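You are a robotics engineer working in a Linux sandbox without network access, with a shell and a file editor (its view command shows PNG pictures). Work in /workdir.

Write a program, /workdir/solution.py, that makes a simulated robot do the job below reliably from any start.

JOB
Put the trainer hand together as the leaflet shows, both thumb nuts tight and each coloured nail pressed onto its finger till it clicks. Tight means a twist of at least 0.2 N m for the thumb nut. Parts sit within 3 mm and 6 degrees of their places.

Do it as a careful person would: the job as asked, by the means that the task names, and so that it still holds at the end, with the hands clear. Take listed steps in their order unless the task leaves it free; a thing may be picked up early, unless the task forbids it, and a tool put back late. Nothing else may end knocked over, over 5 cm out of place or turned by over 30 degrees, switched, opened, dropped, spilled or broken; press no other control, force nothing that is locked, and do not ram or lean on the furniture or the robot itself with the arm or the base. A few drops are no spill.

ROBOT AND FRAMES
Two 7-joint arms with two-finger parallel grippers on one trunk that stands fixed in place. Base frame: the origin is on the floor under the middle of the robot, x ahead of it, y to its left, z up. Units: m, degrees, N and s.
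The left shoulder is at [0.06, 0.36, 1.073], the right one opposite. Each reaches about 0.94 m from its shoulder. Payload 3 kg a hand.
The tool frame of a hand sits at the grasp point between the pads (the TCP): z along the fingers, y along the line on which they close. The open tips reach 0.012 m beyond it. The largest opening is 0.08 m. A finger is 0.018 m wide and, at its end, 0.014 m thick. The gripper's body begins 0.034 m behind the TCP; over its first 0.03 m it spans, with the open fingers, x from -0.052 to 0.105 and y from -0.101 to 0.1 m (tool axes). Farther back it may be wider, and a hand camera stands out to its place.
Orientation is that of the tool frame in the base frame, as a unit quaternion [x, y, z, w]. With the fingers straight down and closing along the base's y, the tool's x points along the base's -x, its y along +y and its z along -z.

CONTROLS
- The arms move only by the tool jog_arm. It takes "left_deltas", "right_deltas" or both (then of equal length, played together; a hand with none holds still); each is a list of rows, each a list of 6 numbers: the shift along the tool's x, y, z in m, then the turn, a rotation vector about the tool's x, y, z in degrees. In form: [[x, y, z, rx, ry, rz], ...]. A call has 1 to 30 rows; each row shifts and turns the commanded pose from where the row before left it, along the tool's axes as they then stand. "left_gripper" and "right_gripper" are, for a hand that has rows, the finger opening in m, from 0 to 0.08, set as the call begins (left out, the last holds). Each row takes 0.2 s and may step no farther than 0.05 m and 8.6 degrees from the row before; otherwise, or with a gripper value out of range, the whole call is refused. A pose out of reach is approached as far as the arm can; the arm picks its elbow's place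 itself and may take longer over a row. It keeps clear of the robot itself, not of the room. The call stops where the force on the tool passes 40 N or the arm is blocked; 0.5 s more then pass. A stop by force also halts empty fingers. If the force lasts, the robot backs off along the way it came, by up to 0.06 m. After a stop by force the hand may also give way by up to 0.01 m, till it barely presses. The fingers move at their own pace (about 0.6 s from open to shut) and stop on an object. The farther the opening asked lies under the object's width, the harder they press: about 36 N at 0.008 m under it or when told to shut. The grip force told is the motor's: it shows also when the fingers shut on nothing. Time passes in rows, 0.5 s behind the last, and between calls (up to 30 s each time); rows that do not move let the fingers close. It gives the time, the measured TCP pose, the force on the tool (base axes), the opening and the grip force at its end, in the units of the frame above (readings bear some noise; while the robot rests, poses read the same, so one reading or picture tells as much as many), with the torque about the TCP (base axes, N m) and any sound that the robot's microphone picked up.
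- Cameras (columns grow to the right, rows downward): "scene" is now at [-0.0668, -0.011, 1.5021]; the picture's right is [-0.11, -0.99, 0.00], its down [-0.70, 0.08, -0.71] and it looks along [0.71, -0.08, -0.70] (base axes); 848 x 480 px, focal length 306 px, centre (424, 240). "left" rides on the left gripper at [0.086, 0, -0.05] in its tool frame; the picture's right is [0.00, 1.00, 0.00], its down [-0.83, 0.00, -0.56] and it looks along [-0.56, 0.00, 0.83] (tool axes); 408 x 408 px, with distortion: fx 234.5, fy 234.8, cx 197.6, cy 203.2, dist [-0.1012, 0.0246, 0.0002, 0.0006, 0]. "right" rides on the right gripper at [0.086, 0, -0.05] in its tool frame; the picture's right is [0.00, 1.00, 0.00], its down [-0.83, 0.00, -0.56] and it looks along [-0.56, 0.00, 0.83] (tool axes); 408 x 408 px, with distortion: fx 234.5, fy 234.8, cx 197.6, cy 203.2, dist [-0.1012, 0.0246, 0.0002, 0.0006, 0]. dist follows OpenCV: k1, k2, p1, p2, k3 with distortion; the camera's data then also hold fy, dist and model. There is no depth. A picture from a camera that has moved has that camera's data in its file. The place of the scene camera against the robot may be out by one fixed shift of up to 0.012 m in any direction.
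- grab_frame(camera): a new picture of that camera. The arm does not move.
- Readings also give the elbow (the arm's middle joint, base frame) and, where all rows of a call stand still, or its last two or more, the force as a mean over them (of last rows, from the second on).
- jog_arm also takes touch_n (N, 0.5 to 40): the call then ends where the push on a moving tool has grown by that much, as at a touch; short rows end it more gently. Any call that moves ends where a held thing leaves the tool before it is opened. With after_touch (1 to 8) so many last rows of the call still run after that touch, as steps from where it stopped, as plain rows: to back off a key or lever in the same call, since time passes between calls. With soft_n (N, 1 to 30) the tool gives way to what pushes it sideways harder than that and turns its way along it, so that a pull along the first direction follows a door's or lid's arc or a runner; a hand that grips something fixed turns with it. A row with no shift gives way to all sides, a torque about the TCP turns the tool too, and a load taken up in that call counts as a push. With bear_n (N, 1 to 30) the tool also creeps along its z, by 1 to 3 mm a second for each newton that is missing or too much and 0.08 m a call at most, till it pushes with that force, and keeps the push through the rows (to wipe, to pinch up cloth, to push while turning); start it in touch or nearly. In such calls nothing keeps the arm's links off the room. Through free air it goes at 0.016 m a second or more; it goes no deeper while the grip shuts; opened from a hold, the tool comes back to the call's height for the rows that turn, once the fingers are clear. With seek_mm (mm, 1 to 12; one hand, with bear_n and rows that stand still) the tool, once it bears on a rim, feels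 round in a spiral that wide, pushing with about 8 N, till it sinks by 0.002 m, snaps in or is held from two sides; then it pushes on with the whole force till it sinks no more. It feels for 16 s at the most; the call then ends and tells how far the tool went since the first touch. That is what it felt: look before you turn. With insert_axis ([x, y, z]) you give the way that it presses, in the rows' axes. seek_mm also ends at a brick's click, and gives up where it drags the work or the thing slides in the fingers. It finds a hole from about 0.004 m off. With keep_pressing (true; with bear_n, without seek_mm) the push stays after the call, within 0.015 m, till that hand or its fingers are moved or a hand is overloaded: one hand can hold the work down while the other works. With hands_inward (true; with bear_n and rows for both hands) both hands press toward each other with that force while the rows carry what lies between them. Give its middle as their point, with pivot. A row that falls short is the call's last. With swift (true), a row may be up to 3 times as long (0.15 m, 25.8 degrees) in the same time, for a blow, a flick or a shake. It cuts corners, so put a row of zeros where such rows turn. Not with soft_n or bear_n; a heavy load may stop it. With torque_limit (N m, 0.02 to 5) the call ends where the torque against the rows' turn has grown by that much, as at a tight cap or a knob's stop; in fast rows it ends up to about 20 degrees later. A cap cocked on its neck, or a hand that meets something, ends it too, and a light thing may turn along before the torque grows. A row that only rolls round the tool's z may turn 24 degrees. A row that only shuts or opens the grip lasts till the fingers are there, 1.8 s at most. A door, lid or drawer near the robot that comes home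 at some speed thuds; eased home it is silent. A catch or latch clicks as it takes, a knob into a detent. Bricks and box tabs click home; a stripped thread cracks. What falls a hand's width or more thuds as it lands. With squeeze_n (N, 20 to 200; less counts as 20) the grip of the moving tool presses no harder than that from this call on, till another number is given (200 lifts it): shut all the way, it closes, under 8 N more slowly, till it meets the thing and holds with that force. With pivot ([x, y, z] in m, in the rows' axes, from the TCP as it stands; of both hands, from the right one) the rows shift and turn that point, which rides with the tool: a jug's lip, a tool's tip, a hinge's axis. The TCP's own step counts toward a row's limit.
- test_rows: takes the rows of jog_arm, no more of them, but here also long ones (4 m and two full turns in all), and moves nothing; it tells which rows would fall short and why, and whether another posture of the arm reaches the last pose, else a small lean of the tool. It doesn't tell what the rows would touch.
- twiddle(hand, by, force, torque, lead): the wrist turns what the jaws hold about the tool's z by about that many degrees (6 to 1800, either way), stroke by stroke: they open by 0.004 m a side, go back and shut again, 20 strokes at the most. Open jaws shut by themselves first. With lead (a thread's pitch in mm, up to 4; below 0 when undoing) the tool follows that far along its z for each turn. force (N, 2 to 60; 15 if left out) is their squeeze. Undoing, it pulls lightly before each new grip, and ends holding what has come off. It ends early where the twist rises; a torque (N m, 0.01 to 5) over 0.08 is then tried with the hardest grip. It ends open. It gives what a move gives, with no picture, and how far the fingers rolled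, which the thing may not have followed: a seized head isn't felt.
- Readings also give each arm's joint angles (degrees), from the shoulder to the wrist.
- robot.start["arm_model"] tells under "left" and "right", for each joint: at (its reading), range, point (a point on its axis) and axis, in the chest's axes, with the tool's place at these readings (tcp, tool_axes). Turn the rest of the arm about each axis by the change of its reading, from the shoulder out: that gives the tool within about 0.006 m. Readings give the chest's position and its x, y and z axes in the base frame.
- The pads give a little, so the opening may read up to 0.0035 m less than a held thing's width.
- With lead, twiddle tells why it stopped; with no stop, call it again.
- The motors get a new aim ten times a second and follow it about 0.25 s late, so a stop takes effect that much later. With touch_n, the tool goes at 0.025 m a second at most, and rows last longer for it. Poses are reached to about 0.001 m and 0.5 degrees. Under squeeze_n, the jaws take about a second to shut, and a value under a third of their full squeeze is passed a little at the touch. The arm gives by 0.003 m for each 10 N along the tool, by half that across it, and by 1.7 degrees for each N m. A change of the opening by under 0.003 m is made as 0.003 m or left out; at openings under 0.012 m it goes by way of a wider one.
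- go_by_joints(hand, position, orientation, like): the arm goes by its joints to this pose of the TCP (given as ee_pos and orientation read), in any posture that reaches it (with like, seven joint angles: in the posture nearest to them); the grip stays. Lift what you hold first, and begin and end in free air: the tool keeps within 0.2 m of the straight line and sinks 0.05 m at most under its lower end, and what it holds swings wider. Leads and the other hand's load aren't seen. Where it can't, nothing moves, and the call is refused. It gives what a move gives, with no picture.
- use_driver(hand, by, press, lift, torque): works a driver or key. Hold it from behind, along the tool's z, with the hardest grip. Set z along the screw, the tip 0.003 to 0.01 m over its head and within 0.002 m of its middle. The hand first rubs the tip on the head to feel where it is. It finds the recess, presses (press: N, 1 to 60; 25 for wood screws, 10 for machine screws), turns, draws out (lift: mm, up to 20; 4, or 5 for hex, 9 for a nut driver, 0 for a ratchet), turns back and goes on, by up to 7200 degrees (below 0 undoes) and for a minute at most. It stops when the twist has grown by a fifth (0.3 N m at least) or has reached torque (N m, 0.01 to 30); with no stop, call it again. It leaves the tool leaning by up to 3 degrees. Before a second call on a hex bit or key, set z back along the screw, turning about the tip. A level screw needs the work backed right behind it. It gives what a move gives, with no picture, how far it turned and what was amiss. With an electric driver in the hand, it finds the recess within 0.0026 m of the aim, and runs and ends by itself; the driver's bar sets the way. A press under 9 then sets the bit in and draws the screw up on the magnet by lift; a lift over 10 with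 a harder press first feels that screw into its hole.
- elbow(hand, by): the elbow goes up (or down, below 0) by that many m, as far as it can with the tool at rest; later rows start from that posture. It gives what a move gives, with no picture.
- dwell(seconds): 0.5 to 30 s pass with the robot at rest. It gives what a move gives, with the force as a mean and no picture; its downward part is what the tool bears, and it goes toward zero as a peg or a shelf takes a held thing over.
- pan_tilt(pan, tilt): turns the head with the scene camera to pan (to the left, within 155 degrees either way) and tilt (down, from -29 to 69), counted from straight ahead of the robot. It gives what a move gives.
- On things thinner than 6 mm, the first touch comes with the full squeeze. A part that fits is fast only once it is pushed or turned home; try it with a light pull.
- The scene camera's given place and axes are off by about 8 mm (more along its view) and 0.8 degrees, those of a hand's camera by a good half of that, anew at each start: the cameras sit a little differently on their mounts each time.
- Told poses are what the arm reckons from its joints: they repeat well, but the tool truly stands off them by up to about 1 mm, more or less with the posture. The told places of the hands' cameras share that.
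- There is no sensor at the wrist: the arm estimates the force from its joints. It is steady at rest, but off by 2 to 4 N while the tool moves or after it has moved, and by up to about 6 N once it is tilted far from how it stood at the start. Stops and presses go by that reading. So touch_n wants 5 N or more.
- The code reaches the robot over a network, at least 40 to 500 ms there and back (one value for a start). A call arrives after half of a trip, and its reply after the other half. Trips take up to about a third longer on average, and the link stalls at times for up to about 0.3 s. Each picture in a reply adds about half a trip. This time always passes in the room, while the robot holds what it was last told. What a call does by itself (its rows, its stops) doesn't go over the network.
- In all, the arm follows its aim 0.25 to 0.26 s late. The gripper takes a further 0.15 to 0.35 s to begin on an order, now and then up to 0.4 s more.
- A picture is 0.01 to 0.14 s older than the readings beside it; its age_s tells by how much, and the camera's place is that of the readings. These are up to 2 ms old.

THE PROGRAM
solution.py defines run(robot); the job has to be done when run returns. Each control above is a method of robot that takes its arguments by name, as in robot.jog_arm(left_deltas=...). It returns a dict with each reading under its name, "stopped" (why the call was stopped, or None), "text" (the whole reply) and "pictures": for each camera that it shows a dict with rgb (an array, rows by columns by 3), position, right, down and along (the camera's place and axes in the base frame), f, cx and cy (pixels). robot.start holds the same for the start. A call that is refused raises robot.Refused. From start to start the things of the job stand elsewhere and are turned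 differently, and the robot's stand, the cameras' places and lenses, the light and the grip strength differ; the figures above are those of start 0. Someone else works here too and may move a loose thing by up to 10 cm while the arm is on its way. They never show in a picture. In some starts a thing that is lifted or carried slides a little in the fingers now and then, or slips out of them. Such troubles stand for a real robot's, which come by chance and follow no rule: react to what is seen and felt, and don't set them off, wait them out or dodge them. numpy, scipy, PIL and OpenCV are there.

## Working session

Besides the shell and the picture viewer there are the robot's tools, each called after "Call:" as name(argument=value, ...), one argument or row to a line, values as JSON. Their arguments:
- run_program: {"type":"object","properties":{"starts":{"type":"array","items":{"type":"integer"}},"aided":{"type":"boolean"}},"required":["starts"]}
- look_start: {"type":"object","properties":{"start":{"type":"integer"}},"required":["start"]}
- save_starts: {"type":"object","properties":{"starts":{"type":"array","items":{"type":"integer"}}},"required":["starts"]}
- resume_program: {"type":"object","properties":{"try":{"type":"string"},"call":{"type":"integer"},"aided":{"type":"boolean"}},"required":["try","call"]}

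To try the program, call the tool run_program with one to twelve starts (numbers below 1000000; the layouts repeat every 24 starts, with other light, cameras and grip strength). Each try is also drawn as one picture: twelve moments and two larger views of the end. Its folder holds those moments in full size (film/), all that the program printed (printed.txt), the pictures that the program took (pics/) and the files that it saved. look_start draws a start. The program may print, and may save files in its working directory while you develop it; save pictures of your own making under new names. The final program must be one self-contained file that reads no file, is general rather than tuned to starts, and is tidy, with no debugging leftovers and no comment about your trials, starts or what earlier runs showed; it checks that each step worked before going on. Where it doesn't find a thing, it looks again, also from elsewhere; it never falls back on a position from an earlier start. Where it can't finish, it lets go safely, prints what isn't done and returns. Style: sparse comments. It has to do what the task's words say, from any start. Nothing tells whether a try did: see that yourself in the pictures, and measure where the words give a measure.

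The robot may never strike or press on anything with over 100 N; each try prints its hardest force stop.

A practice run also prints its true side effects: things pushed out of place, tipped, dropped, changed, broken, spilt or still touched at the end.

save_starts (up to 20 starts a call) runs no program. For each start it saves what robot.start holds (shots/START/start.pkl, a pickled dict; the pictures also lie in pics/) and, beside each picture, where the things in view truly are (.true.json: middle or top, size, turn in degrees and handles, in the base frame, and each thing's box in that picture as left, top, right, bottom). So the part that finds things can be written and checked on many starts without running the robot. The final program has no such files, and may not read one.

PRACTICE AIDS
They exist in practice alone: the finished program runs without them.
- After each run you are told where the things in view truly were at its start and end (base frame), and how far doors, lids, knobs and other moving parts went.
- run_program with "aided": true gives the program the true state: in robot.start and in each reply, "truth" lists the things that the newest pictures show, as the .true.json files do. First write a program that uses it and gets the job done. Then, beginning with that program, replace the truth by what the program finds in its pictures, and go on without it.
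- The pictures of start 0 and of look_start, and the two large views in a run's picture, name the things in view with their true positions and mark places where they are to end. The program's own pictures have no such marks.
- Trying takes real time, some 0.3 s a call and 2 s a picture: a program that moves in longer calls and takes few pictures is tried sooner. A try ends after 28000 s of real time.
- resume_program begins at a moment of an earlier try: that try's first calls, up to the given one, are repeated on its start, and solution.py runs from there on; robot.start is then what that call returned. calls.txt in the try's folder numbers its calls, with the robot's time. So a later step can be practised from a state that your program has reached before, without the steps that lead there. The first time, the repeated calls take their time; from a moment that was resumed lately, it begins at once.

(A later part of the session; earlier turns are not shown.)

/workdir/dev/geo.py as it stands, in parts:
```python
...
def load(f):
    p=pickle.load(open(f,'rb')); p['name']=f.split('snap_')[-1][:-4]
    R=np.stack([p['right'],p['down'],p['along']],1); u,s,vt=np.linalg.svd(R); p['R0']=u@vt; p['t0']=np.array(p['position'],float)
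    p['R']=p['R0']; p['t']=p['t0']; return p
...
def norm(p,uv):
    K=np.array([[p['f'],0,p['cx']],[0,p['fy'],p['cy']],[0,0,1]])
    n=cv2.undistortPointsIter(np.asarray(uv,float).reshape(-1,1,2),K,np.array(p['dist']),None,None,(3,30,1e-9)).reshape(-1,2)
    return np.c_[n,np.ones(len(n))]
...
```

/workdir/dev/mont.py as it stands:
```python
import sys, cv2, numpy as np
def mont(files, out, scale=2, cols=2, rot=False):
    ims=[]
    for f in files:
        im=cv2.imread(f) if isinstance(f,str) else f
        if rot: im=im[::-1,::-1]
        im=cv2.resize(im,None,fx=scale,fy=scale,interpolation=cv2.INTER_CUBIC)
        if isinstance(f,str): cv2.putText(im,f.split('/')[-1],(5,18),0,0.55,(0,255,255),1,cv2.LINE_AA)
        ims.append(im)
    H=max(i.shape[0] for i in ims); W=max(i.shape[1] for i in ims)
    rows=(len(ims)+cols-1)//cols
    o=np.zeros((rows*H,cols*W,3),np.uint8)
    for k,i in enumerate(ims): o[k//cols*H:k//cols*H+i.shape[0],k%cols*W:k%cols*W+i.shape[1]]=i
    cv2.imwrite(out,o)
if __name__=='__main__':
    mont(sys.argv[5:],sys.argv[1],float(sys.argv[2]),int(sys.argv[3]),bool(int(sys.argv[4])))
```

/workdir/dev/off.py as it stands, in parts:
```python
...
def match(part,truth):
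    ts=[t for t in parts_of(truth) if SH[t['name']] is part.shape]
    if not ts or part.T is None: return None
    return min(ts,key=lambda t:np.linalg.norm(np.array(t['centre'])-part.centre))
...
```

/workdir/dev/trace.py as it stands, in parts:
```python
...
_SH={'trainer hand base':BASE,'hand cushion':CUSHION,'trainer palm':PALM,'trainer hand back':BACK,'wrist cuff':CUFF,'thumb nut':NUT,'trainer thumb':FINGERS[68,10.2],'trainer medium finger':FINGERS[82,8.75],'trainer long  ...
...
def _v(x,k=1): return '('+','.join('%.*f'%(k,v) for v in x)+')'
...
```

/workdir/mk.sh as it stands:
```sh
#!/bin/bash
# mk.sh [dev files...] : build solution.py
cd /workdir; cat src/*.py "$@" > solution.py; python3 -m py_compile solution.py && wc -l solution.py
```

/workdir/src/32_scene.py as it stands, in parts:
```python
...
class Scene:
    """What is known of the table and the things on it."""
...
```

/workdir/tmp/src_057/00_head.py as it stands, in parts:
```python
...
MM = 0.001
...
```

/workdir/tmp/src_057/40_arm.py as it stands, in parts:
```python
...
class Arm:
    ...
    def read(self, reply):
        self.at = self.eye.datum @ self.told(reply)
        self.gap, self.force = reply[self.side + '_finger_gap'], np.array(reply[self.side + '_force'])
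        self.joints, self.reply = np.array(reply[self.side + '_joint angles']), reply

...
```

```bash
cd /workdir; ls runs/057_start151/pics | wc -l; head -c 600 runs/057_start151/calls.txt; echo; grep -n -i "left the tool\|thud\|snap" runs/057_start151/calls.txt | cut -c1-260; ls runs/057_start151/pics | sed -n 60,70p; cat runs/057_start151/pics/$(ls runs/057_start151/pics | grep json | sed -n 40p) | head -c 700
```

```text
574
1 1.7 s jog_arm
2 2.8 s jog_arm
3 3.0 s grab_frame
4 7.8 s jog_arm
5 8.0 s grab_frame
6 10.8 s jog_arm
7 10.9 s grab_frame
8 13.7 s jog_arm
9 13.9 s grab_frame
10 16.3 s jog_arm
11 16.5 s grab_frame
12 19.1 s jog_arm
13 19.3 s grab_frame
14 21.4 s jog_arm
15 21.6 s grab_frame
16 24.0 s jog_arm
17 24.2 s grab_frame
18 27.4 s jog_arm
19 30.1 s jog_arm
20 30.2 s grab_frame
21 35.0 s jog_arm
22 35.1 s grab_frame
23 37.8 s jog_arm
24 37.9 s grab_frame
25 40.5 s jog_arm
26 40.7 s grab_frame
27 42.9 s jog_arm
28 43.1 s grab_frame
29 45.5 s jog_arm
30 45.7 s grab_frame
31 47.7 s jog_arm
32 47.9 s grab
098_left.png
100_left.json
100_left.png
103_left.json
103_left.png
111_left.json
111_left.png
113_left.json
113_left.png
115_left.json
115_left.png
{"position": [0.7449, 0.3, 0.9123], "right": [0.1515, 0.9884, 0.0002], "down": [0.8161, -0.1251, 0.5641], "along": [0.5576, -0.0853, -0.8257], "f": 234.5, "cx": 197.6, "cy": 203.2, "fy": 234.8, "dist": [-0.1012, 0.0246, 0.0002, 0.0006, 0], "model": "radial", "age_s": 0.03}
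```

```bash
cd /workdir && python3 - <<'EOF'
import glob,cv2,numpy as np,os
fs=sorted(glob.glob('runs/057_start151/pics/*.png'))
fs=[f for f in fs if 58<=int(os.path.basename(f)[:3])<=116]
ims=[]
for f in fs:
    im=cv2.resize(cv2.imread(f),(260,260),interpolation=cv2.INTER_AREA); cv2.putText(im,os.path.basename(f)[:3],(3,18),0,.6,(0,255,255),2); ims.append(im)
while len(ims)%6: ims.append(ims[0]*0)
cv2.imwrite('tmp/m151.png',np.vstack([np.hstack(ims[i:i+6]) for i in range(0,len(ims),6)]))
EOF
```

```text
(no output)
```

View /workdir/tmp/m151.png

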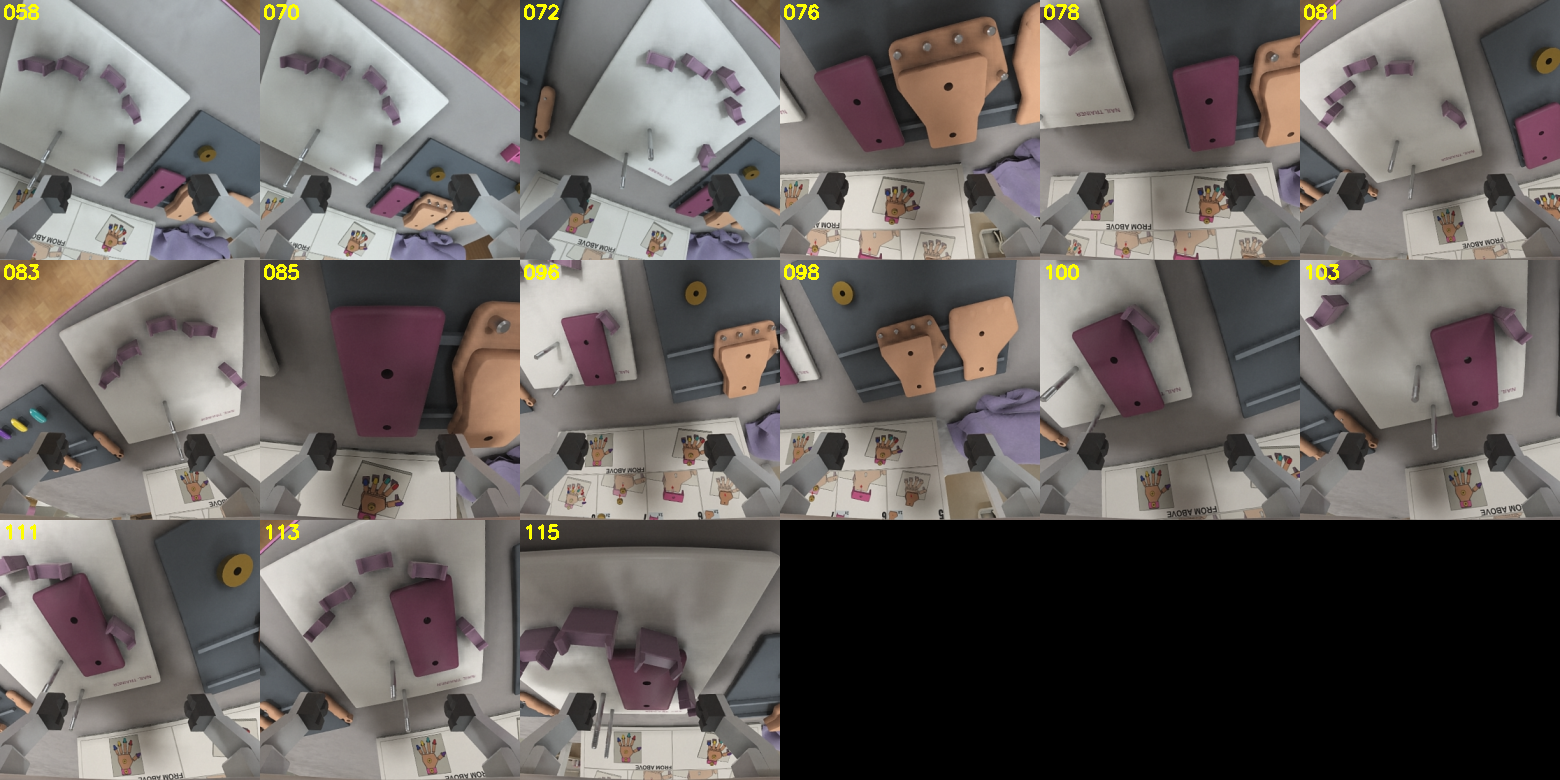

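```bash
cd /workdir && python3 - <<'EOF'
import glob,cv2,numpy as np,os
def im(n): return cv2.imread(glob.glob('runs/057_start151/pics/%03d_*.png'%n)[0])
a=[im(78)[70:250,180:340],im(85)[60:300,90:303],im(103)[75:255,180:340],im(113)[75:255,180:340]]
cv2.imwrite('tmp/m151.png',np.hstack([cv2.convertScaleAbs(cv2.resize(x,(340,382),interpolation=cv2.INTER_CUBIC),alpha=1.7) for x in a]))
import json
for f in sorted(glob.glob('runs/057_start151/pics/*.json')):
    n=int(os.path.basename(f)[:3])
    if 560<n<680: print(n,os.path.basename(f)[4],np.round(np.array(json.load(open(f))['position'])*1000).astype(int).tolist(),end='; ')
EOF
```

```text
562 r [724, -312, 852]; 569 r [723, 35, 882]; 571 r [743, -13, 883]; 583 r [628, 58, 885]; 585 r [666, 1, 884]; 598 l [671, 125, 896]; 600 l [643, 63, 896]; 603 r [574, -395, 869]; 605 r [574, -326, 869]; 607 r [616, -94, 923]; 609 r [567, -9, 923]; 611 r [618, -362, 860]; 613 r [549, -360, 848]; 620 r [613, -74, 885]; 623 r [544, -91, 881]; 633 r [557, -67, 894]; 635 r [588, -129, 893]; 647 l [560, -62, 896]; 649 l [602, -8, 896]; 652 r [589, -257, 868]; 654 r [572, -191, 869]; 656 r [616, -94, 923]; 658 r [566, -9, 924]; 660 r [623, -208, 860]; 662 r [554, -208, 847]; 669 r [592, 12, 886]; 671 r [523, 29, 881]; 678 r [574, -54, 893]; 
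```

View /workdir/tmp/m151.png

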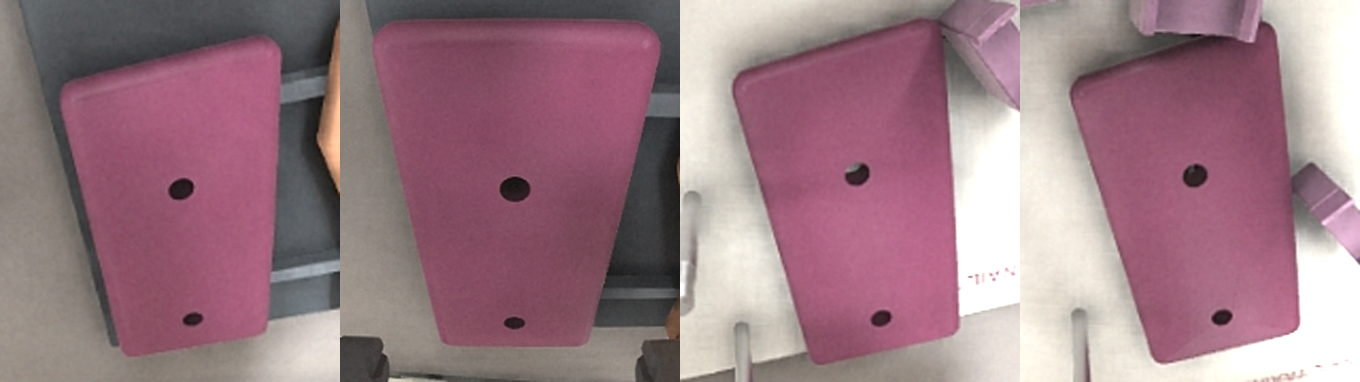

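```bash
cd /workdir && cat > dev/t55.py <<'EOF'
exec(open('/workdir/dev/rp.py').read())
import re
for name in sorted(glob.glob('/workdir/runs/0[2-5]*_start*')):
    if not os.path.exists(name+'/trace.txt') or not os.path.exists(name+'/rec.pkl'): continue
    lines=open(name+'/trace.txt').read().splitlines(); ev={}; cur=None
    for l in lines:
        m=re.match(r'\s*(\d+)\s+\d+\s+pick (.*?) [lr] G',l)
        if m: cur=(m.group(2),int(m.group(1)))
        if 'slipped' in l and cur: ev.setdefault(int(l.split()[0]),cur)
    if not ev: continue
    rec=pickle.load(open(name+'/rec.pkl','rb'))['rec']; P={p.name:p for p in Scene().parts}
    for n,(part,n0) in ev.items():
        _,k,r=rec[n-1]; h='left' if 'left_deltas' in k else 'right'
        a=np.array(rec[n-2][2].get(h+'_ee_pos',rec[n-3][2].get(h+'_ee_pos'))); b=np.array(r[h+'_ee_pos'])
        end=None
        for _,_,q in rec[n:n+80]:
            ts=[t for t in (q.get('truth') or []) if _SH.get(t['name']) is P[part].shape and q.get('pictures')]
            if ts: end=min(ts,key=lambda t:np.linalg.norm(b-t['centre'])); break
        g=max(i for i in range(n) if rec[i][1].get(h+'_gripper')==0.0)
        print(name[14:],part,'dt%.1f'%(r['time_s']-rec[g][2]['time_s']),'from',_v(a/MM,0),'to',_v(b/MM,0),(r['stopped'] or '')[11:18],'of',len(k[h+'_deltas']),'lands',end and _v((end['centre']-b)/MM,0),end and end['tilt'])
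EOF
python3 dev/t55.py
```

```text
020_start10 rear nut dt5.6 from (909,218,853) to (818,94,854) row 6 ( of 11 lands (-10,-32,-102) 90
020_start17 index finger dt4.0 from (621,-137,833) to (648,-106,833) row 3 ( of 12 lands (-31,-40,-85) 0
026_start48 blue nail dt4.8 from (682,-381,822) to (681,-275,822) row 4 ( of 12 lands None None
026_start55 ring finger dt3.9 from (779,-168,833) to (686,-70,834) row 5 ( of 8 lands (29,-27,-72) 0
026_start55 yellow nail dt3.7 from (640,-260,824) to (625,-145,824) row 5 ( of 10 lands (8,-42,-73) 0
026_start62 purple nail dt5.3 from (684,-437,843) to (687,-179,843) row 9 ( of 18 lands (1,-42,-100) 0
026_start65 cushion dt4.1 from (839,287,851) to (804,246,852) row 4 ( of 26 lands (7,17,-92) 0
026_start65 thumb dt5.0 from (782,-262,810) to (777,-259,810) row 1 ( of 10 lands (-12,7,-55) 179
026_start65 thumb dt11.9 from (677,12,949) to (640,-90,927) row 15  of 30 lands (-39,-32,-179) 0
026_start67 cuff dt2.8 from (619,169,770) to (619,169,867) row 4 ( of 4 lands (1,-2,-117) 180
026_start67 cuff dt4.3 from (611,126,854) to (696,71,855) row 4 ( of 8 lands (-78,60,-105) 180Traceback (most recent call last):
  File "/workdir/dev/t55.py", line 9, in <module>
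    if 'slipped' in l and cur: ev.setdefault(int(l.split()[0]),cur)
                                             ~~~^^^^^^^^^^^^^^
ValueError: invalid literal for int() with base 10: 'raise'
```

```bash
cd /workdir && sed -i "s/if 'slipped' in l and cur/if 'slipped' in l and l.split()[0].isdigit() and cur/; s/0\[2-5\]/0[3-5]/" dev/t55.py; python3 dev/t55.py; python3 - <<'EOF'
import glob,os,json,numpy as np
calls=[l.split() for l in open('/workdir/runs/057_start151/calls.txt')]
for f in sorted(glob.glob('/workdir/runs/057_start151/pics/*.json')):
    n=int(os.path.basename(f)[:3])
    if 690<n<725: print(n,calls[n-1][1],os.path.basename(f)[4],np.round(np.array(json.load(open(f))['position'])*1000).astype(int).tolist(),end='; ')
print([(c[0],c[1]) for c in calls[700:720]])
EOF
```

```text
038_start4 rear nut dt2.8 from (718,162,780) to (718,162,852) row 3 ( of 3 lands (5,2,-97) 0
039_start10 red nail dt6.0 from (708,-411,843) to (693,-172,844) row 9 ( of 16 lands (67,-113,-93) 179
043_start12 little finger dt2.9 from (811,-277,785) to (811,-277,820)  of 2 lands (-45,20,-63) 90
043_start12 index finger dt2.7 from (793,-212,786) to (792,-212,792) row 1 ( of 3 lands (23,-0,-29) 0
043_start12 front nut dt4.8 from (677,328,846) to (689,217,845) row 4 ( of 14 lands (-18,-20,-90) 0
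043_start14 cushion dt3.9 from (827,77,849) to (764,-42,850) row 5 ( of 9 lands (13,47,-91) 0
043_start14 ring finger dt2.8 from (763,-273,776) to (763,-274,860) row 3 ( of 3 lands (-11,58,-112) 0
043_start17 thumb dt9.3 from (612,-149,775) to (613,-149,767) row 4 ( of 5 lands (-7,1,-19) 0
043_start3 ring finger dt18.1 from (634,-256,833) to (624,-73,833) row 7 ( of 16 lands (6,-14,-53) 32
043_start3 middle finger dt7.1 from (614,-45,832) to (626,-264,809) row 16  of 16 lands (10,8,-61) 0
043_start9 index finger dt2.8 from (791,-382,776) to (791,-382,835) row 2 ( of 2 lands (-13,-5,-82) 8
049_start100 cuff dt3.9 from (672,360,854) to (692,266,854) row 4 ( of 18 lands (51,2,-97) 180
049_start100 blue nail dt2.3 from (708,-412,787) to (708,-412,843) row 2 ( of 2 lands None None
049_start100 yellow nail dt4.2 from (711,-312,842) to (688,-168,844) row 6 ( of 9 lands (59,-14,-101) 179
049_start103 yellow nail dt2.4 from (640,-260,788) to (639,-260,829)  of 2 lands (70,-45,-78) 179
049_start106 front nut dt2.8 from (730,240,779) to (730,240,847) row 3 ( of 3 lands (1,-1,-92) 0
049_start106 yellow nail dt3.7 from (704,-260,829) to (695,-177,831) row 3 ( of 9 lands (51,-92,-80) 179
051_start110 front nut dt2.7 from (675,105,779) to (675,105,847) row 3 ( of 3 lands (2,1,-92) 0
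051_start111 rear nut dt4.8 from (664,167,852) to (754,-8,852) row 8 ( of 10 lands None None
051_start113 little finger dt1.6 from (650,-279,760) to (651,-280,775) row 4 ( of 4 lands (-12,-6,-26) 90
051_start115 middle finger dt3.0 from (589,-126,826) to (597,-124,828) row 1 ( of 5 lands (-14,1,-80) 0
051_start115 cuff dt3.1 from (619,169,771) to (619,170,880) row 4 ( of 4 lands (10,-7,-130) 180
051_start115 rear nut dt2.6 from (688,421,771) to (688,422,851) row 3 ( of 3 lands (2,1,-99) 90
051_start116 front nut dt2.5 from (651,285,779) to (651,285,843) row 3 ( of 3 lands (0,-0,-88) 0
051_start117 front nut dt4.2 from (674,292,847) to (684,206,846) row 4 ( of 12 lands (-5,45,-91) 0
052_start111 rear nut dt3.3 from (769,101,769) to (769,101,909) row 5 ( of 5 lands (18,7,-157) 90
053_start124 front nut dt5.6 from (684,244,846) to (706,31,846) row 8 ( of 13 lands (-15,43,-97) 15
053_start125 ring finger dt4.7 from (873,-314,836) to (782,-204,837) row 6 ( of 15 lands (79,-17,-80) 176
056_start135 rear nut dt2.8 from (665,167,780) to (664,166,842) row 3 ( of 3 lands (-35,15,-90) 155
056_start136 cuff dt3.3 from (658,278,779) to (658,278,857) row 3 ( of 3 lands (-7,32,-102) 171
056_start136 cuff dt5.4 from (650,309,913) to (651,259,919) row 6 ( of 30 lands (4,-256,31) 90
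056_start138 thumb dt2.9 from (807,-361,781) to (807,-360,845) row 3 ( of 3 lands (7,-3,-82) 0
056_start138 cuff dt4.5 from (695,371,851) to (717,251,852) row 5 ( of 16 lands (86,88,-87) 64
691 1356.8 r [576, -54, 895]; 693 1359.5 r [536, 3, 896]; 695 1375.8 r [576, -371, 870]; 697 1379.6 r [570, -437, 868]; 699 1382.9 r [617, -410, 860]; 701 1385.5 r [548, -410, 848]; 708 1397.6 r [617, 49, 884]; 710 1400.2 r [553, 81, 881]; 721 1436.8 r [599, -21, 892]; 723 1439.6 r [560, 35, 894]; [('701', '1385.5'), ('702', '1385.6'), ('703', '1388.8'), ('704', '1391.0'), ('705', '1393.5'), ('706', '1393.6'), ('707', '1397.4'), ('708', '1397.6'), ('709', '1400.0'), ('710', '1400.2'), ('711', '1402.7'), ('712', '1402.8'), ('713', '1427.1'), ('714', '1430.0'), ('715', '1430.1'), ('716', '1432.1'), ('717', '1432.3'), ('718', '1434.8'), ('719', '1435.0'), ('720', '1436.6')]
```

```bash
cd /workdir && python3 - <<'EOF'
import glob,cv2,numpy as np,os,json
fs=sorted(glob.glob('runs/057_start151/pics/*.png'))
fs=[f for f in fs if not os.path.basename(f).startswith('000')]
calls=[l.split() for l in open('/workdir/runs/057_start151/calls.txt')]
shots=[c for c in calls if c[3]=='grab_frame']; print(len(fs),len(shots))
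sel=[(f,c) for f,c in zip(fs,shots) if 694<=int(os.path.basename(f)[:3])][:12]
ims=[]
for f,c in sel:
    im=cv2.resize(cv2.imread(f),(260,260),interpolation=cv2.INTER_AREA); cv2.putText(im,c[0]+' '+c[1],(3,18),0,.6,(0,255,255),2); ims.append(im)
cv2.imwrite('tmp/m151.png',np.vstack([np.hstack(ims[i:i+6]) for i in range(0,len(ims),6)]))
a=int(sel[0][1][0]); print([(c[0],c[1],c[3][:4]) for c in calls[a:a+32]])
EOF
```

```text
284 284
[('641', '1290.0', 'jog_'), ('642', '1290.1', 'grab'), ('643', '1292.6', 'jog_'), ('644', '1292.7', 'grab'), ('645', '1294.7', 'jog_'), ('646', '1294.8', 'grab'), ('647', '1297.2', 'jog_'), ('648', '1298.5', 'jog_'), ('649', '1299.7', 'jog_'), ('650', '1301.2', 'jog_'), ('651', '1302.3', 'jog_'), ('652', '1306.4', 'jog_'), ('653', '1306.5', 'grab'), ('654', '1308.1', 'jog_'), ('655', '1308.2', 'grab'), ('656', '1309.9', 'jog_'), ('657', '1310.8', 'jog_'), ('658', '1311.6', 'jog_'), ('659', '1312.5', 'jog_'), ('660', '1313.4', 'jog_'), ('661', '1314.2', 'jog_'), ('662', '1315.1', 'jog_'), ('663', '1316.7', 'jog_'), ('664', '1317.8', 'jog_'), ('665', '1320.1', 'jog_'), ('666', '1320.3', 'grab'), ('667', '1321.5', 'jog_'), ('668', '1321.6', 'grab'), ('669', '1325.4', 'jog_'), ('670', '1325.6', 'grab'), ('671', '1326.9', 'jog_'), ('672', '1327.1', 'grab')]
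```

View /workdir/tmp/m151.png

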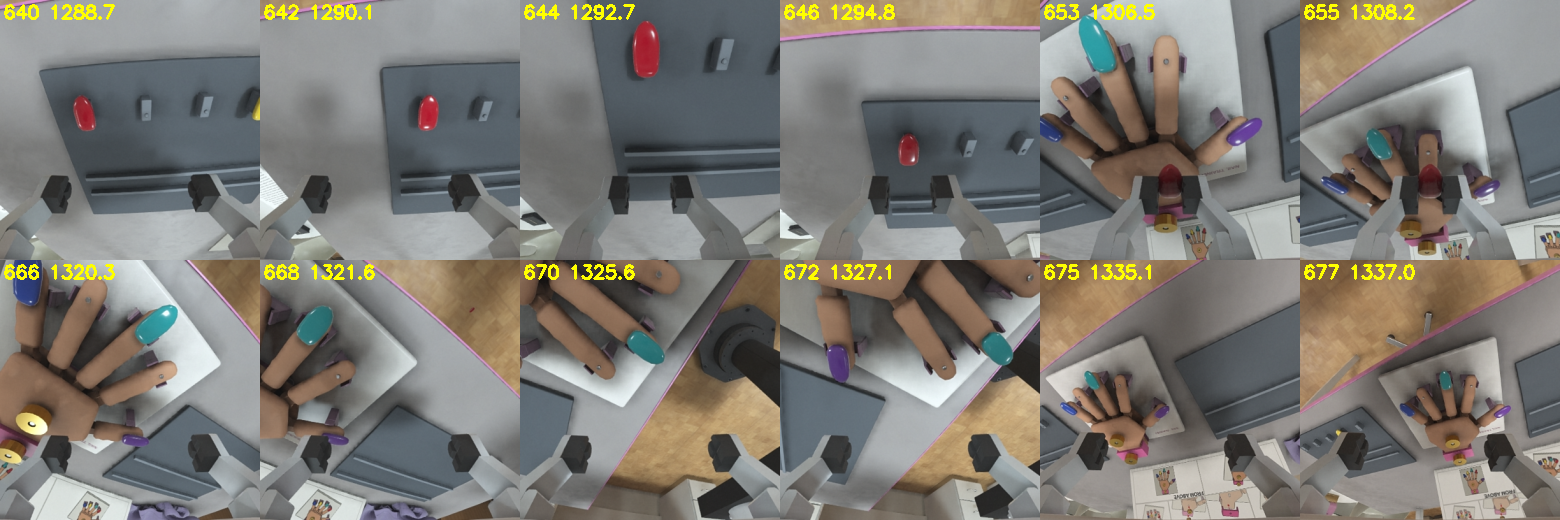

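```bash
cd /workdir && md5sum solution.py && cp solution.py tmp/solution_057.py
cat > solution.py <<'EOF'
def show(tag,r):
    print(tag,r['time_s'],r.get('right_ee_pos'),r.get('right_orientation'),r.get('right_finger_gap'),r.get('right_force'),r.get('heard'))
    for t in r.get('truth') or []:
        if t['name'].startswith(('red','teal')) or ('medium' in t['name'] and t['centre'][1]>0): print('   ',t['name'],t['centre'],t['yaw'],t['tilt'])
def run(robot):
    show('start',robot.start)
    r=robot.jog_arm(right_deltas=[[0]*6],right_gripper=0.0212); show('open',r)
    r=robot.grab_frame(camera='right'); show('pic',r)
    r=robot.jog_arm(right_deltas=[[0,0,-0.0125,0,0,0]]*2); show('up',r)
    r=robot.grab_frame(camera='right'); show('pic',r)
EOF
```

```text
8f1426f33dd169d0638e7a24c0facc35  solution.py
```

Call:
resume_program(
  try="057_start151",
  call=662,
  aided=true,
)

```text
start 151: the program crashed; ended at 1317 s after 2 calls; force stops 0; side effects: hand nail1 on the floor; picture: runs/058_start151/film.png
truly, at the start (base frame, m): trainer hand base middle [0.742, -0.022, 0.777], turned -99.0 degrees; hand cushion middle [0.82, 0.152, 0.76], turned -90.0 degrees; trainer palm middle [0.819, 0.242, 0.766], turned -90.0 degrees; trainer hand back middle [0.819, 0.343, 0.76], turned -90.0 degrees; wrist cuff middle [0.609, 0.288, 0.75], turned -86.0 degrees; trainer thumb middle [0.743, -0.363, 0.762], turned -92.0 degrees; trainer medium finger middle [0.775, -0.168, 0.748], turned -88.0 degrees; trainer long finger middle [0.747, -0.263, 0.763], turned -92.0 degrees; trainer medium finger middle [0.742, -0.413, 0.763], turned -92.0 degrees; trainer short finger middle [0.744, -0.313, 0.762], turned -92.0 degrees; thumb nut middle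 [0.708, 0.174, 0.755], turned -66.0 degrees; thumb nut middle [0.659, 0.374, 0.755], turned -87.0 degrees; purple trainer nail middle [0.636, -0.31, 0.763], turned -92.0 degrees; red trainer nail middle [0.634, -0.41, 0.763], turned -92.0 degrees; teal trainer nail middle [0.639, -0.21, 0.763], turned -92.0 degrees; yellow trainer nail middle [0.638, -0.26, 0.763], turned -92.0 degrees
truly, at the end (base frame, m): trainer hand base middle [0.689, -0.015, 0.777], turned -99.0 degrees; hand cushion middle [0.737, -0.034, 0.759], turned 81.0 degrees; trainer palm middle [0.738, -0.028, 0.775], turned -99.0 degrees; trainer hand back middle [0.737, -0.029, 0.791], turned -99.0 degrees; wrist cuff middle [0.774, -0.04, 0.791], turned 81.0 degrees; trainer thumb middle [0.72, 0.041, 0.781], turned -159.0 degrees; trainer medium finger middle [0.65, -0.036, 0.781], turned -91.0 degrees; trainer long finger middle [0.648, -0.003, 0.781], turned -105.0 degrees; trainer medium finger middle [0.661, 0.024, 0.781], turned -119.0 degrees; trainer short finger middle [0.655, -0.065, 0.781], turned -77.0 degrees; thumb nut middle [0.719, -0.031, 0.803], turned -118.0 degrees; thumb nut middle [0.774, -0.04, 0.808], turned -146.0 degrees; purple trainer nail middle [0.709, 0.069, 0.788], turned -161.0 degrees; teal trainer nail middle [0.606, 0.008, 0.788], turned -105.0 degrees; blue trainer nail middle [0.627, -0.071, 0.788], turned -79.0 degrees; pink mailer front wall middle [0.667, 0.02, 0.576], turned to 0.0 degrees (shut 90.0, open 0.0)
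truly, parts that move: pink mailer front wall turns from 90 (shut) to 0 (open) degrees: 0 at the start, 0 to 0 on the way, 0 at the end
start 1315.1 [0.6307, 0.0399, 0.8026] [0.247, 0.969, -0.002, -0.001] 0.0149 [1.0, -1.1, -2.3] None
    trainer medium finger [0.661, 0.024, 0.781] -118.0 0
    red trainer nail [0.629, 0.041, 0.794] -118.0 1
    teal trainer nail [0.606, 0.008, 0.788] -105.0 0
open 1316.7 [0.6307, 0.0399, 0.8028] [0.247, 0.969, -0.001, -0.001] 0.0208 [1.6, -0.3, -1.6] thud
    trainer medium finger [0.661, 0.024, 0.781] -119.0 0
    red trainer nail [0.473, 0.402, 0.01] 89.0 151
    teal trainer nail [0.606, 0.008, 0.788] -105.0 0
Traceback (most recent call last):
  File "solution.py", line 8, in run
    r=robot.grab_frame(camera='right'); show('pic',r)
                                        ~~~~^^^^^^^^^
  File "solution.py", line 2, in show
    print(tag,r['time_s'],r.get('right_ee_pos'),r.get('right_orientation'),r.get('right_finger_gap'),r.get('right_force'),r.get('heard'))
              ~^^^^^^^^^^
KeyError: 'time_s'
```

```bash
cd /workdir && ./mk.sh && md5sum solution.py && cat dev/x8.py dev/t28.py && python3 dev/t28.py 043 2>&1 | tail -40 | cut -c1-200
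```

```text
2108 solution.py
8f1426f33dd169d0638e7a24c0facc35  solution.py

def _now(arm,shape,near):
    _S.truth=arm.reply['truth']; return _true(shape,near)
def _catch(j,nail):
    for _ in range(6):
        try:
            j.locate(nail)
            if j.is_on(nail): return True
            j.bring(nail)
        except Trouble as e: j.recover()
    return False
def _drops(j,nail,N,rng,out,modes,box):
    f=nail.host; k=0
    while k<N:
        try:
            if not _catch(j,nail): return
        except Lost: return
        arm=j.active; S=j.scene.base@nail.seat; S=levelled(S,S[2,3]); mid=put(j.scene.base@f.seat,f.shape.centre)
        Gs=[pose((.002,0,.012))@turn(Z,a)@DOWN for a in (0,180)]
        G=min(Gs,key=lambda G:float(strain(arm,S@G)))
        if not arm.reaches(S@G,.002): return
        def state():
            n=_now(arm,nail.shape,mid); t=_now(arm,f.shape,mid)
            if n is None or t is None: return None
            F=_tp(t); N_=inv(F@inv(f.drawn)@nail.drawn)@_tp(n)
            return dict(p=N_[:3,3]/MM,yaw=heading(N_[:3,0]),tilt=n['tilt'],F=F,ny=heading(_tp(n)[:3,0]),fy=heading(F[:3,0]),c=np.array(n['centre']))
        j.travel(arm,raised(S@G,.012),.0212); arm.look(); arm.set_jaws(.0212); s=state()
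        while k<N and s is not None:
            k+=1; y0=heading(S[:3,0]); gx,gz,play=rng.choice([2,4.5]),rng.choice([10.3,12]),rng.choice([3.5,6]); G=pose((gx*MM,0,gz*MM),G[:3,:3])
            arm.go(S@flat(0,0,1.3,wrap(s['ny']-y0))@G,step=.008,opening=.0225); arm.set_jaws(0)
            ref=arm.at@inv(G); s0=state()
            arm.go(raised(arm.aim,.010),step=.005); s1=state()
            mode=modes[rng.integers(len(modes))]; o=rng.uniform(*box)
            R=pose(ref[:3,3])@turn(Z,s1['fy'])
            try: _poise(arm,R@flat(*o,mode or 3)@G)
            except Trouble: pass
            if not mode: j.lower(arm,raised(arm.aim,-.0032),step=.002)
            off=put(inv(R),(arm.at@inv(G))[:3,3])/MM; s2=state()
            arm.set_jaws(.0152+play*MM); s=state()
            jump=s is not None and np.linalg.norm((s['F']-s1['F'])[:2,3])>.0035
            kind='GONE' if s is None or np.linalg.norm(s['p'])>12 else 'JUMP' if jump else 'ok' if s['tilt']<3 and np.linalg.norm(s['p'][:2])<3 and s['p'][2]<2.6 else 'miss'
            out.write('%s %s mode %.1f,%.1f,%.1f,%.1f off %.2f %.2f %.2f %s '%(nail.name.split()[0],kind,mode,gx,gz,play,*off,_S.n)+('' if s is None else 'p %.1f %.1f %.1f tilt %d dyaw %.0f pull %.1f eye %.1f'%(*s['p'],s['tilt'],wrap(s['ny']-s2['ny']),np.linalg.norm((s0['F']-s1['F'])[:2,3])/MM,np.linalg.norm((s['F']-s1['F'])[:2,3])/MM))+'\n'); out.flush()
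            if kind!='ok' or abs(s['yaw'])>12:
                arm.go(raised(arm.aim,.03),step=.02)
                if kind=='JUMP' or s is None or s['c'][2]<.7: return
                if kind=='GONE': nail.T=None; nail.last=s['c']
                break
        if s is None: return
    arm.go(raised(arm.aim,.03),step=.02)

_pressh=Job.press_home; _done=set(); _out=[]
def _ph(j,nail):
    if nail.name in _done: return _pressh(j,nail)
    _done.add(nail.name)
    if not _out: _out.append(open('drops.txt','w'))
    _drops(j,nail,24,np.random.default_rng(_S.n),_out[0],(3.5,4.5,6.0),((-.9,-.9),(1.3,.9)))
    raise Trouble('-')
Job.press_home=_ph
import glob,sys,numpy as np
rows=[]
for f in sorted(sum([glob.glob(f'runs/{a}_start*/drops.txt') for a in sys.argv[1:]],[])):
    for l in open(f):
        w=l.split(); m=[float(x) for x in w[3].split(',')]; o=[float(x) for x in w[5:8]]
        rows.append((f.split('/')[1],w[0],w[1],m,o,float(w[16]) if len(w)>16 else 99,l.strip()))
K=np.array([r[2] for r in rows]); M=np.array([r[3] for r in rows]); O=np.array([r[4] for r in rows]); Y=np.abs([r[5] for r in rows])
def show(l,s): ok=s&(K=='ok'); print('%-16s n%4d miss%3d gone%2d jump%2d  yaw mean %.2f  >4: %.1f%%'%(l,s.sum(),(K[s]=='miss').sum(),(K[s]=='GONE').sum(),(K[s]=='JUMP').sum(),Y[ok].mean(),100*(Y[ok]>4).mean()))
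show('all',np.ones(len(K),bool))
for c,n in enumerate(('height','gx','gz','play')):
    for v in np.unique(M[:,c]): show('%s %.1f'%(n,v),M[:,c]==v)
for n,x,e in (('along',O[:,0],(-9,-.8,-.4,0,.4,.8,1.2,9)),('|across|',abs(O[:,1]),(0,.3,.6,.9,9)),('z',O[:,2],(0,3.3,3.8,4.4,5,6,9)),('r',np.hypot(O[:,0],O[:,1]),(0,.4,.7,1,1.3,9))):
    for a,b in zip(e,e[1:]): show('%s %.1f..%.1f'%(n,a,b),(x>=a)&(x<b))
for r in rows:
    if r[2] in('GONE','JUMP'): print(r[0][4:],r[6][:110])
all              n1222 miss 23 gone 1 jump 0  yaw mean 2.14  >4: 12.6%
height 3.5       n 401 miss  7 gone 0 jump 0  yaw mean 2.05  >4: 10.9%
height 4.5       n 432 miss 10 gone 1 jump 0  yaw mean 2.26  >4: 11.9%
height 6.0       n 389 miss  6 gone 0 jump 0  yaw mean 2.11  >4: 15.1%
gx 2.0           n 613 miss 10 gone 0 jump 0  yaw mean 2.09  >4: 11.6%
gx 4.5           n 609 miss 13 gone 1 jump 0  yaw mean 2.20  >4: 13.6%
gz 10.3          n 606 miss 16 gone 0 jump 0  yaw mean 2.27  >4: 13.2%
gz 12.0          n 616 miss  7 gone 1 jump 0  yaw mean 2.02  >4: 12.0%
play 3.5         n 599 miss 10 gone 1 jump 0  yaw mean 2.16  >4: 12.2%
play 6.0         n 623 miss 13 gone 0 jump 0  yaw mean 2.12  >4: 13.0%
along -9.0..-0.8 n 100 miss  0 gone 1 jump 0  yaw mean 1.93  >4: 12.1%
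along -0.8..-0.4 n 171 miss  2 gone 0 jump 0  yaw mean 2.04  >4: 8.9%
along -0.4..0.0  n 234 miss  3 gone 0 jump 0  yaw mean 1.66  >4: 7.8%
along 0.0..0.4   n 217 miss  3 gone 0 jump 0  yaw mean 2.21  >4: 13.6%
along 0.4..0.8   n 210 miss  4 gone 0 jump 0  yaw mean 2.33  >4: 13.6%
along 0.8..1.2   n 200 miss  6 gone 0 jump 0  yaw mean 2.28  >4: 14.4%
along 1.2..9.0   n  90 miss  5 gone 0 jump 0  yaw mean 2.96  >4: 24.7%
|across| 0.0..0.3 n 442 miss  6 gone 0 jump 0  yaw mean 1.41  >4: 6.2%
|across| 0.3..0.6 n 371 miss  9 gone 1 jump 0  yaw mean 2.01  >4: 11.4%
|across| 0.6..0.9 n 279 miss  5 gone 0 jump 0  yaw mean 3.10  >4: 22.6%
|across| 0.9..9.0 n 130 miss  3 gone 0 jump 0  yaw mean 2.96  >4: 16.5%
z 0.0..3.3       n  91 miss  2 gone 0 jump 0  yaw mean 2.04  >4: 12.4%
z 3.3..3.8       n 246 miss  5 gone 0 jump 0  yaw mean 1.89  >4: 9.1%
z 3.8..4.4       n 226 miss  3 gone 1 jump 0  yaw mean 2.27  >4: 11.7%
z 4.4..5.0       n 249 miss  7 gone 0 jump 0  yaw mean 2.33  >4: 12.0%
z 5.0..6.0       n 211 miss  3 gone 0 jump 0  yaw mean 2.30  >4: 18.3%
z 6.0..9.0       n 199 miss  3 gone 0 jump 0  yaw mean 1.95  >4: 12.8%
r 0.0..0.4       n 208 miss  0 gone 0 jump 0  yaw mean 1.22  >4: 5.3%
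r 0.4..0.7       n 244 miss  4 gone 0 jump 0  yaw mean 1.70  >4: 7.9%
r 0.7..1.0       n 349 miss  7 gone 0 jump 0  yaw mean 2.25  >4: 12.9%
r 1.0..1.3       n 300 miss  8 gone 1 jump 0  yaw mean 2.73  >4: 17.2%
r 1.3..9.0       n 121 miss  4 gone 0 jump 0  yaw mean 2.93  >4: 23.1%
start9 blue GONE mode 4.5,4.5,12.0,3.5 off -1.13 0.48 4.00 957 p 25.5 -23.2 -30.4 tilt 179 dyaw 121 pull 0.0 eye 0.4
```

```bash
cd /workdir && cat > dev/t56.py <<'EOF'
# true aim misses at nail drops, with what became of the nail
import glob,re,numpy as np,sys
rows=[]
for f in sorted(glob.glob('/workdir/runs/0[45]*_start*/trace.txt')):
    if int(f.split('/')[-2][:3])<49: continue
    L=open(f).read().splitlines()
    for i,l in enumerate(L):
        m=re.search(r'poise off\((.*?)\) miss\((.*?)\)',l)
        if not m: continue
        nx=next((x for x in L[i:] if 'inspect' in x and 'nail' in x),'')
        s=re.search(r'TRUE\((.*?)\) y(\S+) t(\d+)',nx)
        d=np.hypot(*eval(s.group(1))[:2]) if s else 99
        rows.append((*eval(m.group(2)),np.hypot(*eval(m.group(1))[:2]),d))
        if d>6: print(f.split('/')[-2],l.split()[0],m.group(0),nx.split('inspect')[1][:95])
r=np.array(rows); print(len(r),'mean',r[:,:2].mean(0).round(2),'std',r[:,:2].std(0).round(2),'off',r[:,2].mean().round(2),'missed',(r[:,3]>2.2).sum())
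print('misses',r[r[:,3]>2.2].round(1).tolist())
EOF
python3 dev/t56.py
```

```text
216 mean [-0.42 -0.19] std [0.76 0.62] off 0.32 missed 4
misses [[-1.8, 0.7, 0.2, 3.0], [1.1, 0.4, 0.6, 4.6], [-3.0, -1.9, 0.4, 3.0], [2.0, -0.1, 0.1, 5.3]]
```

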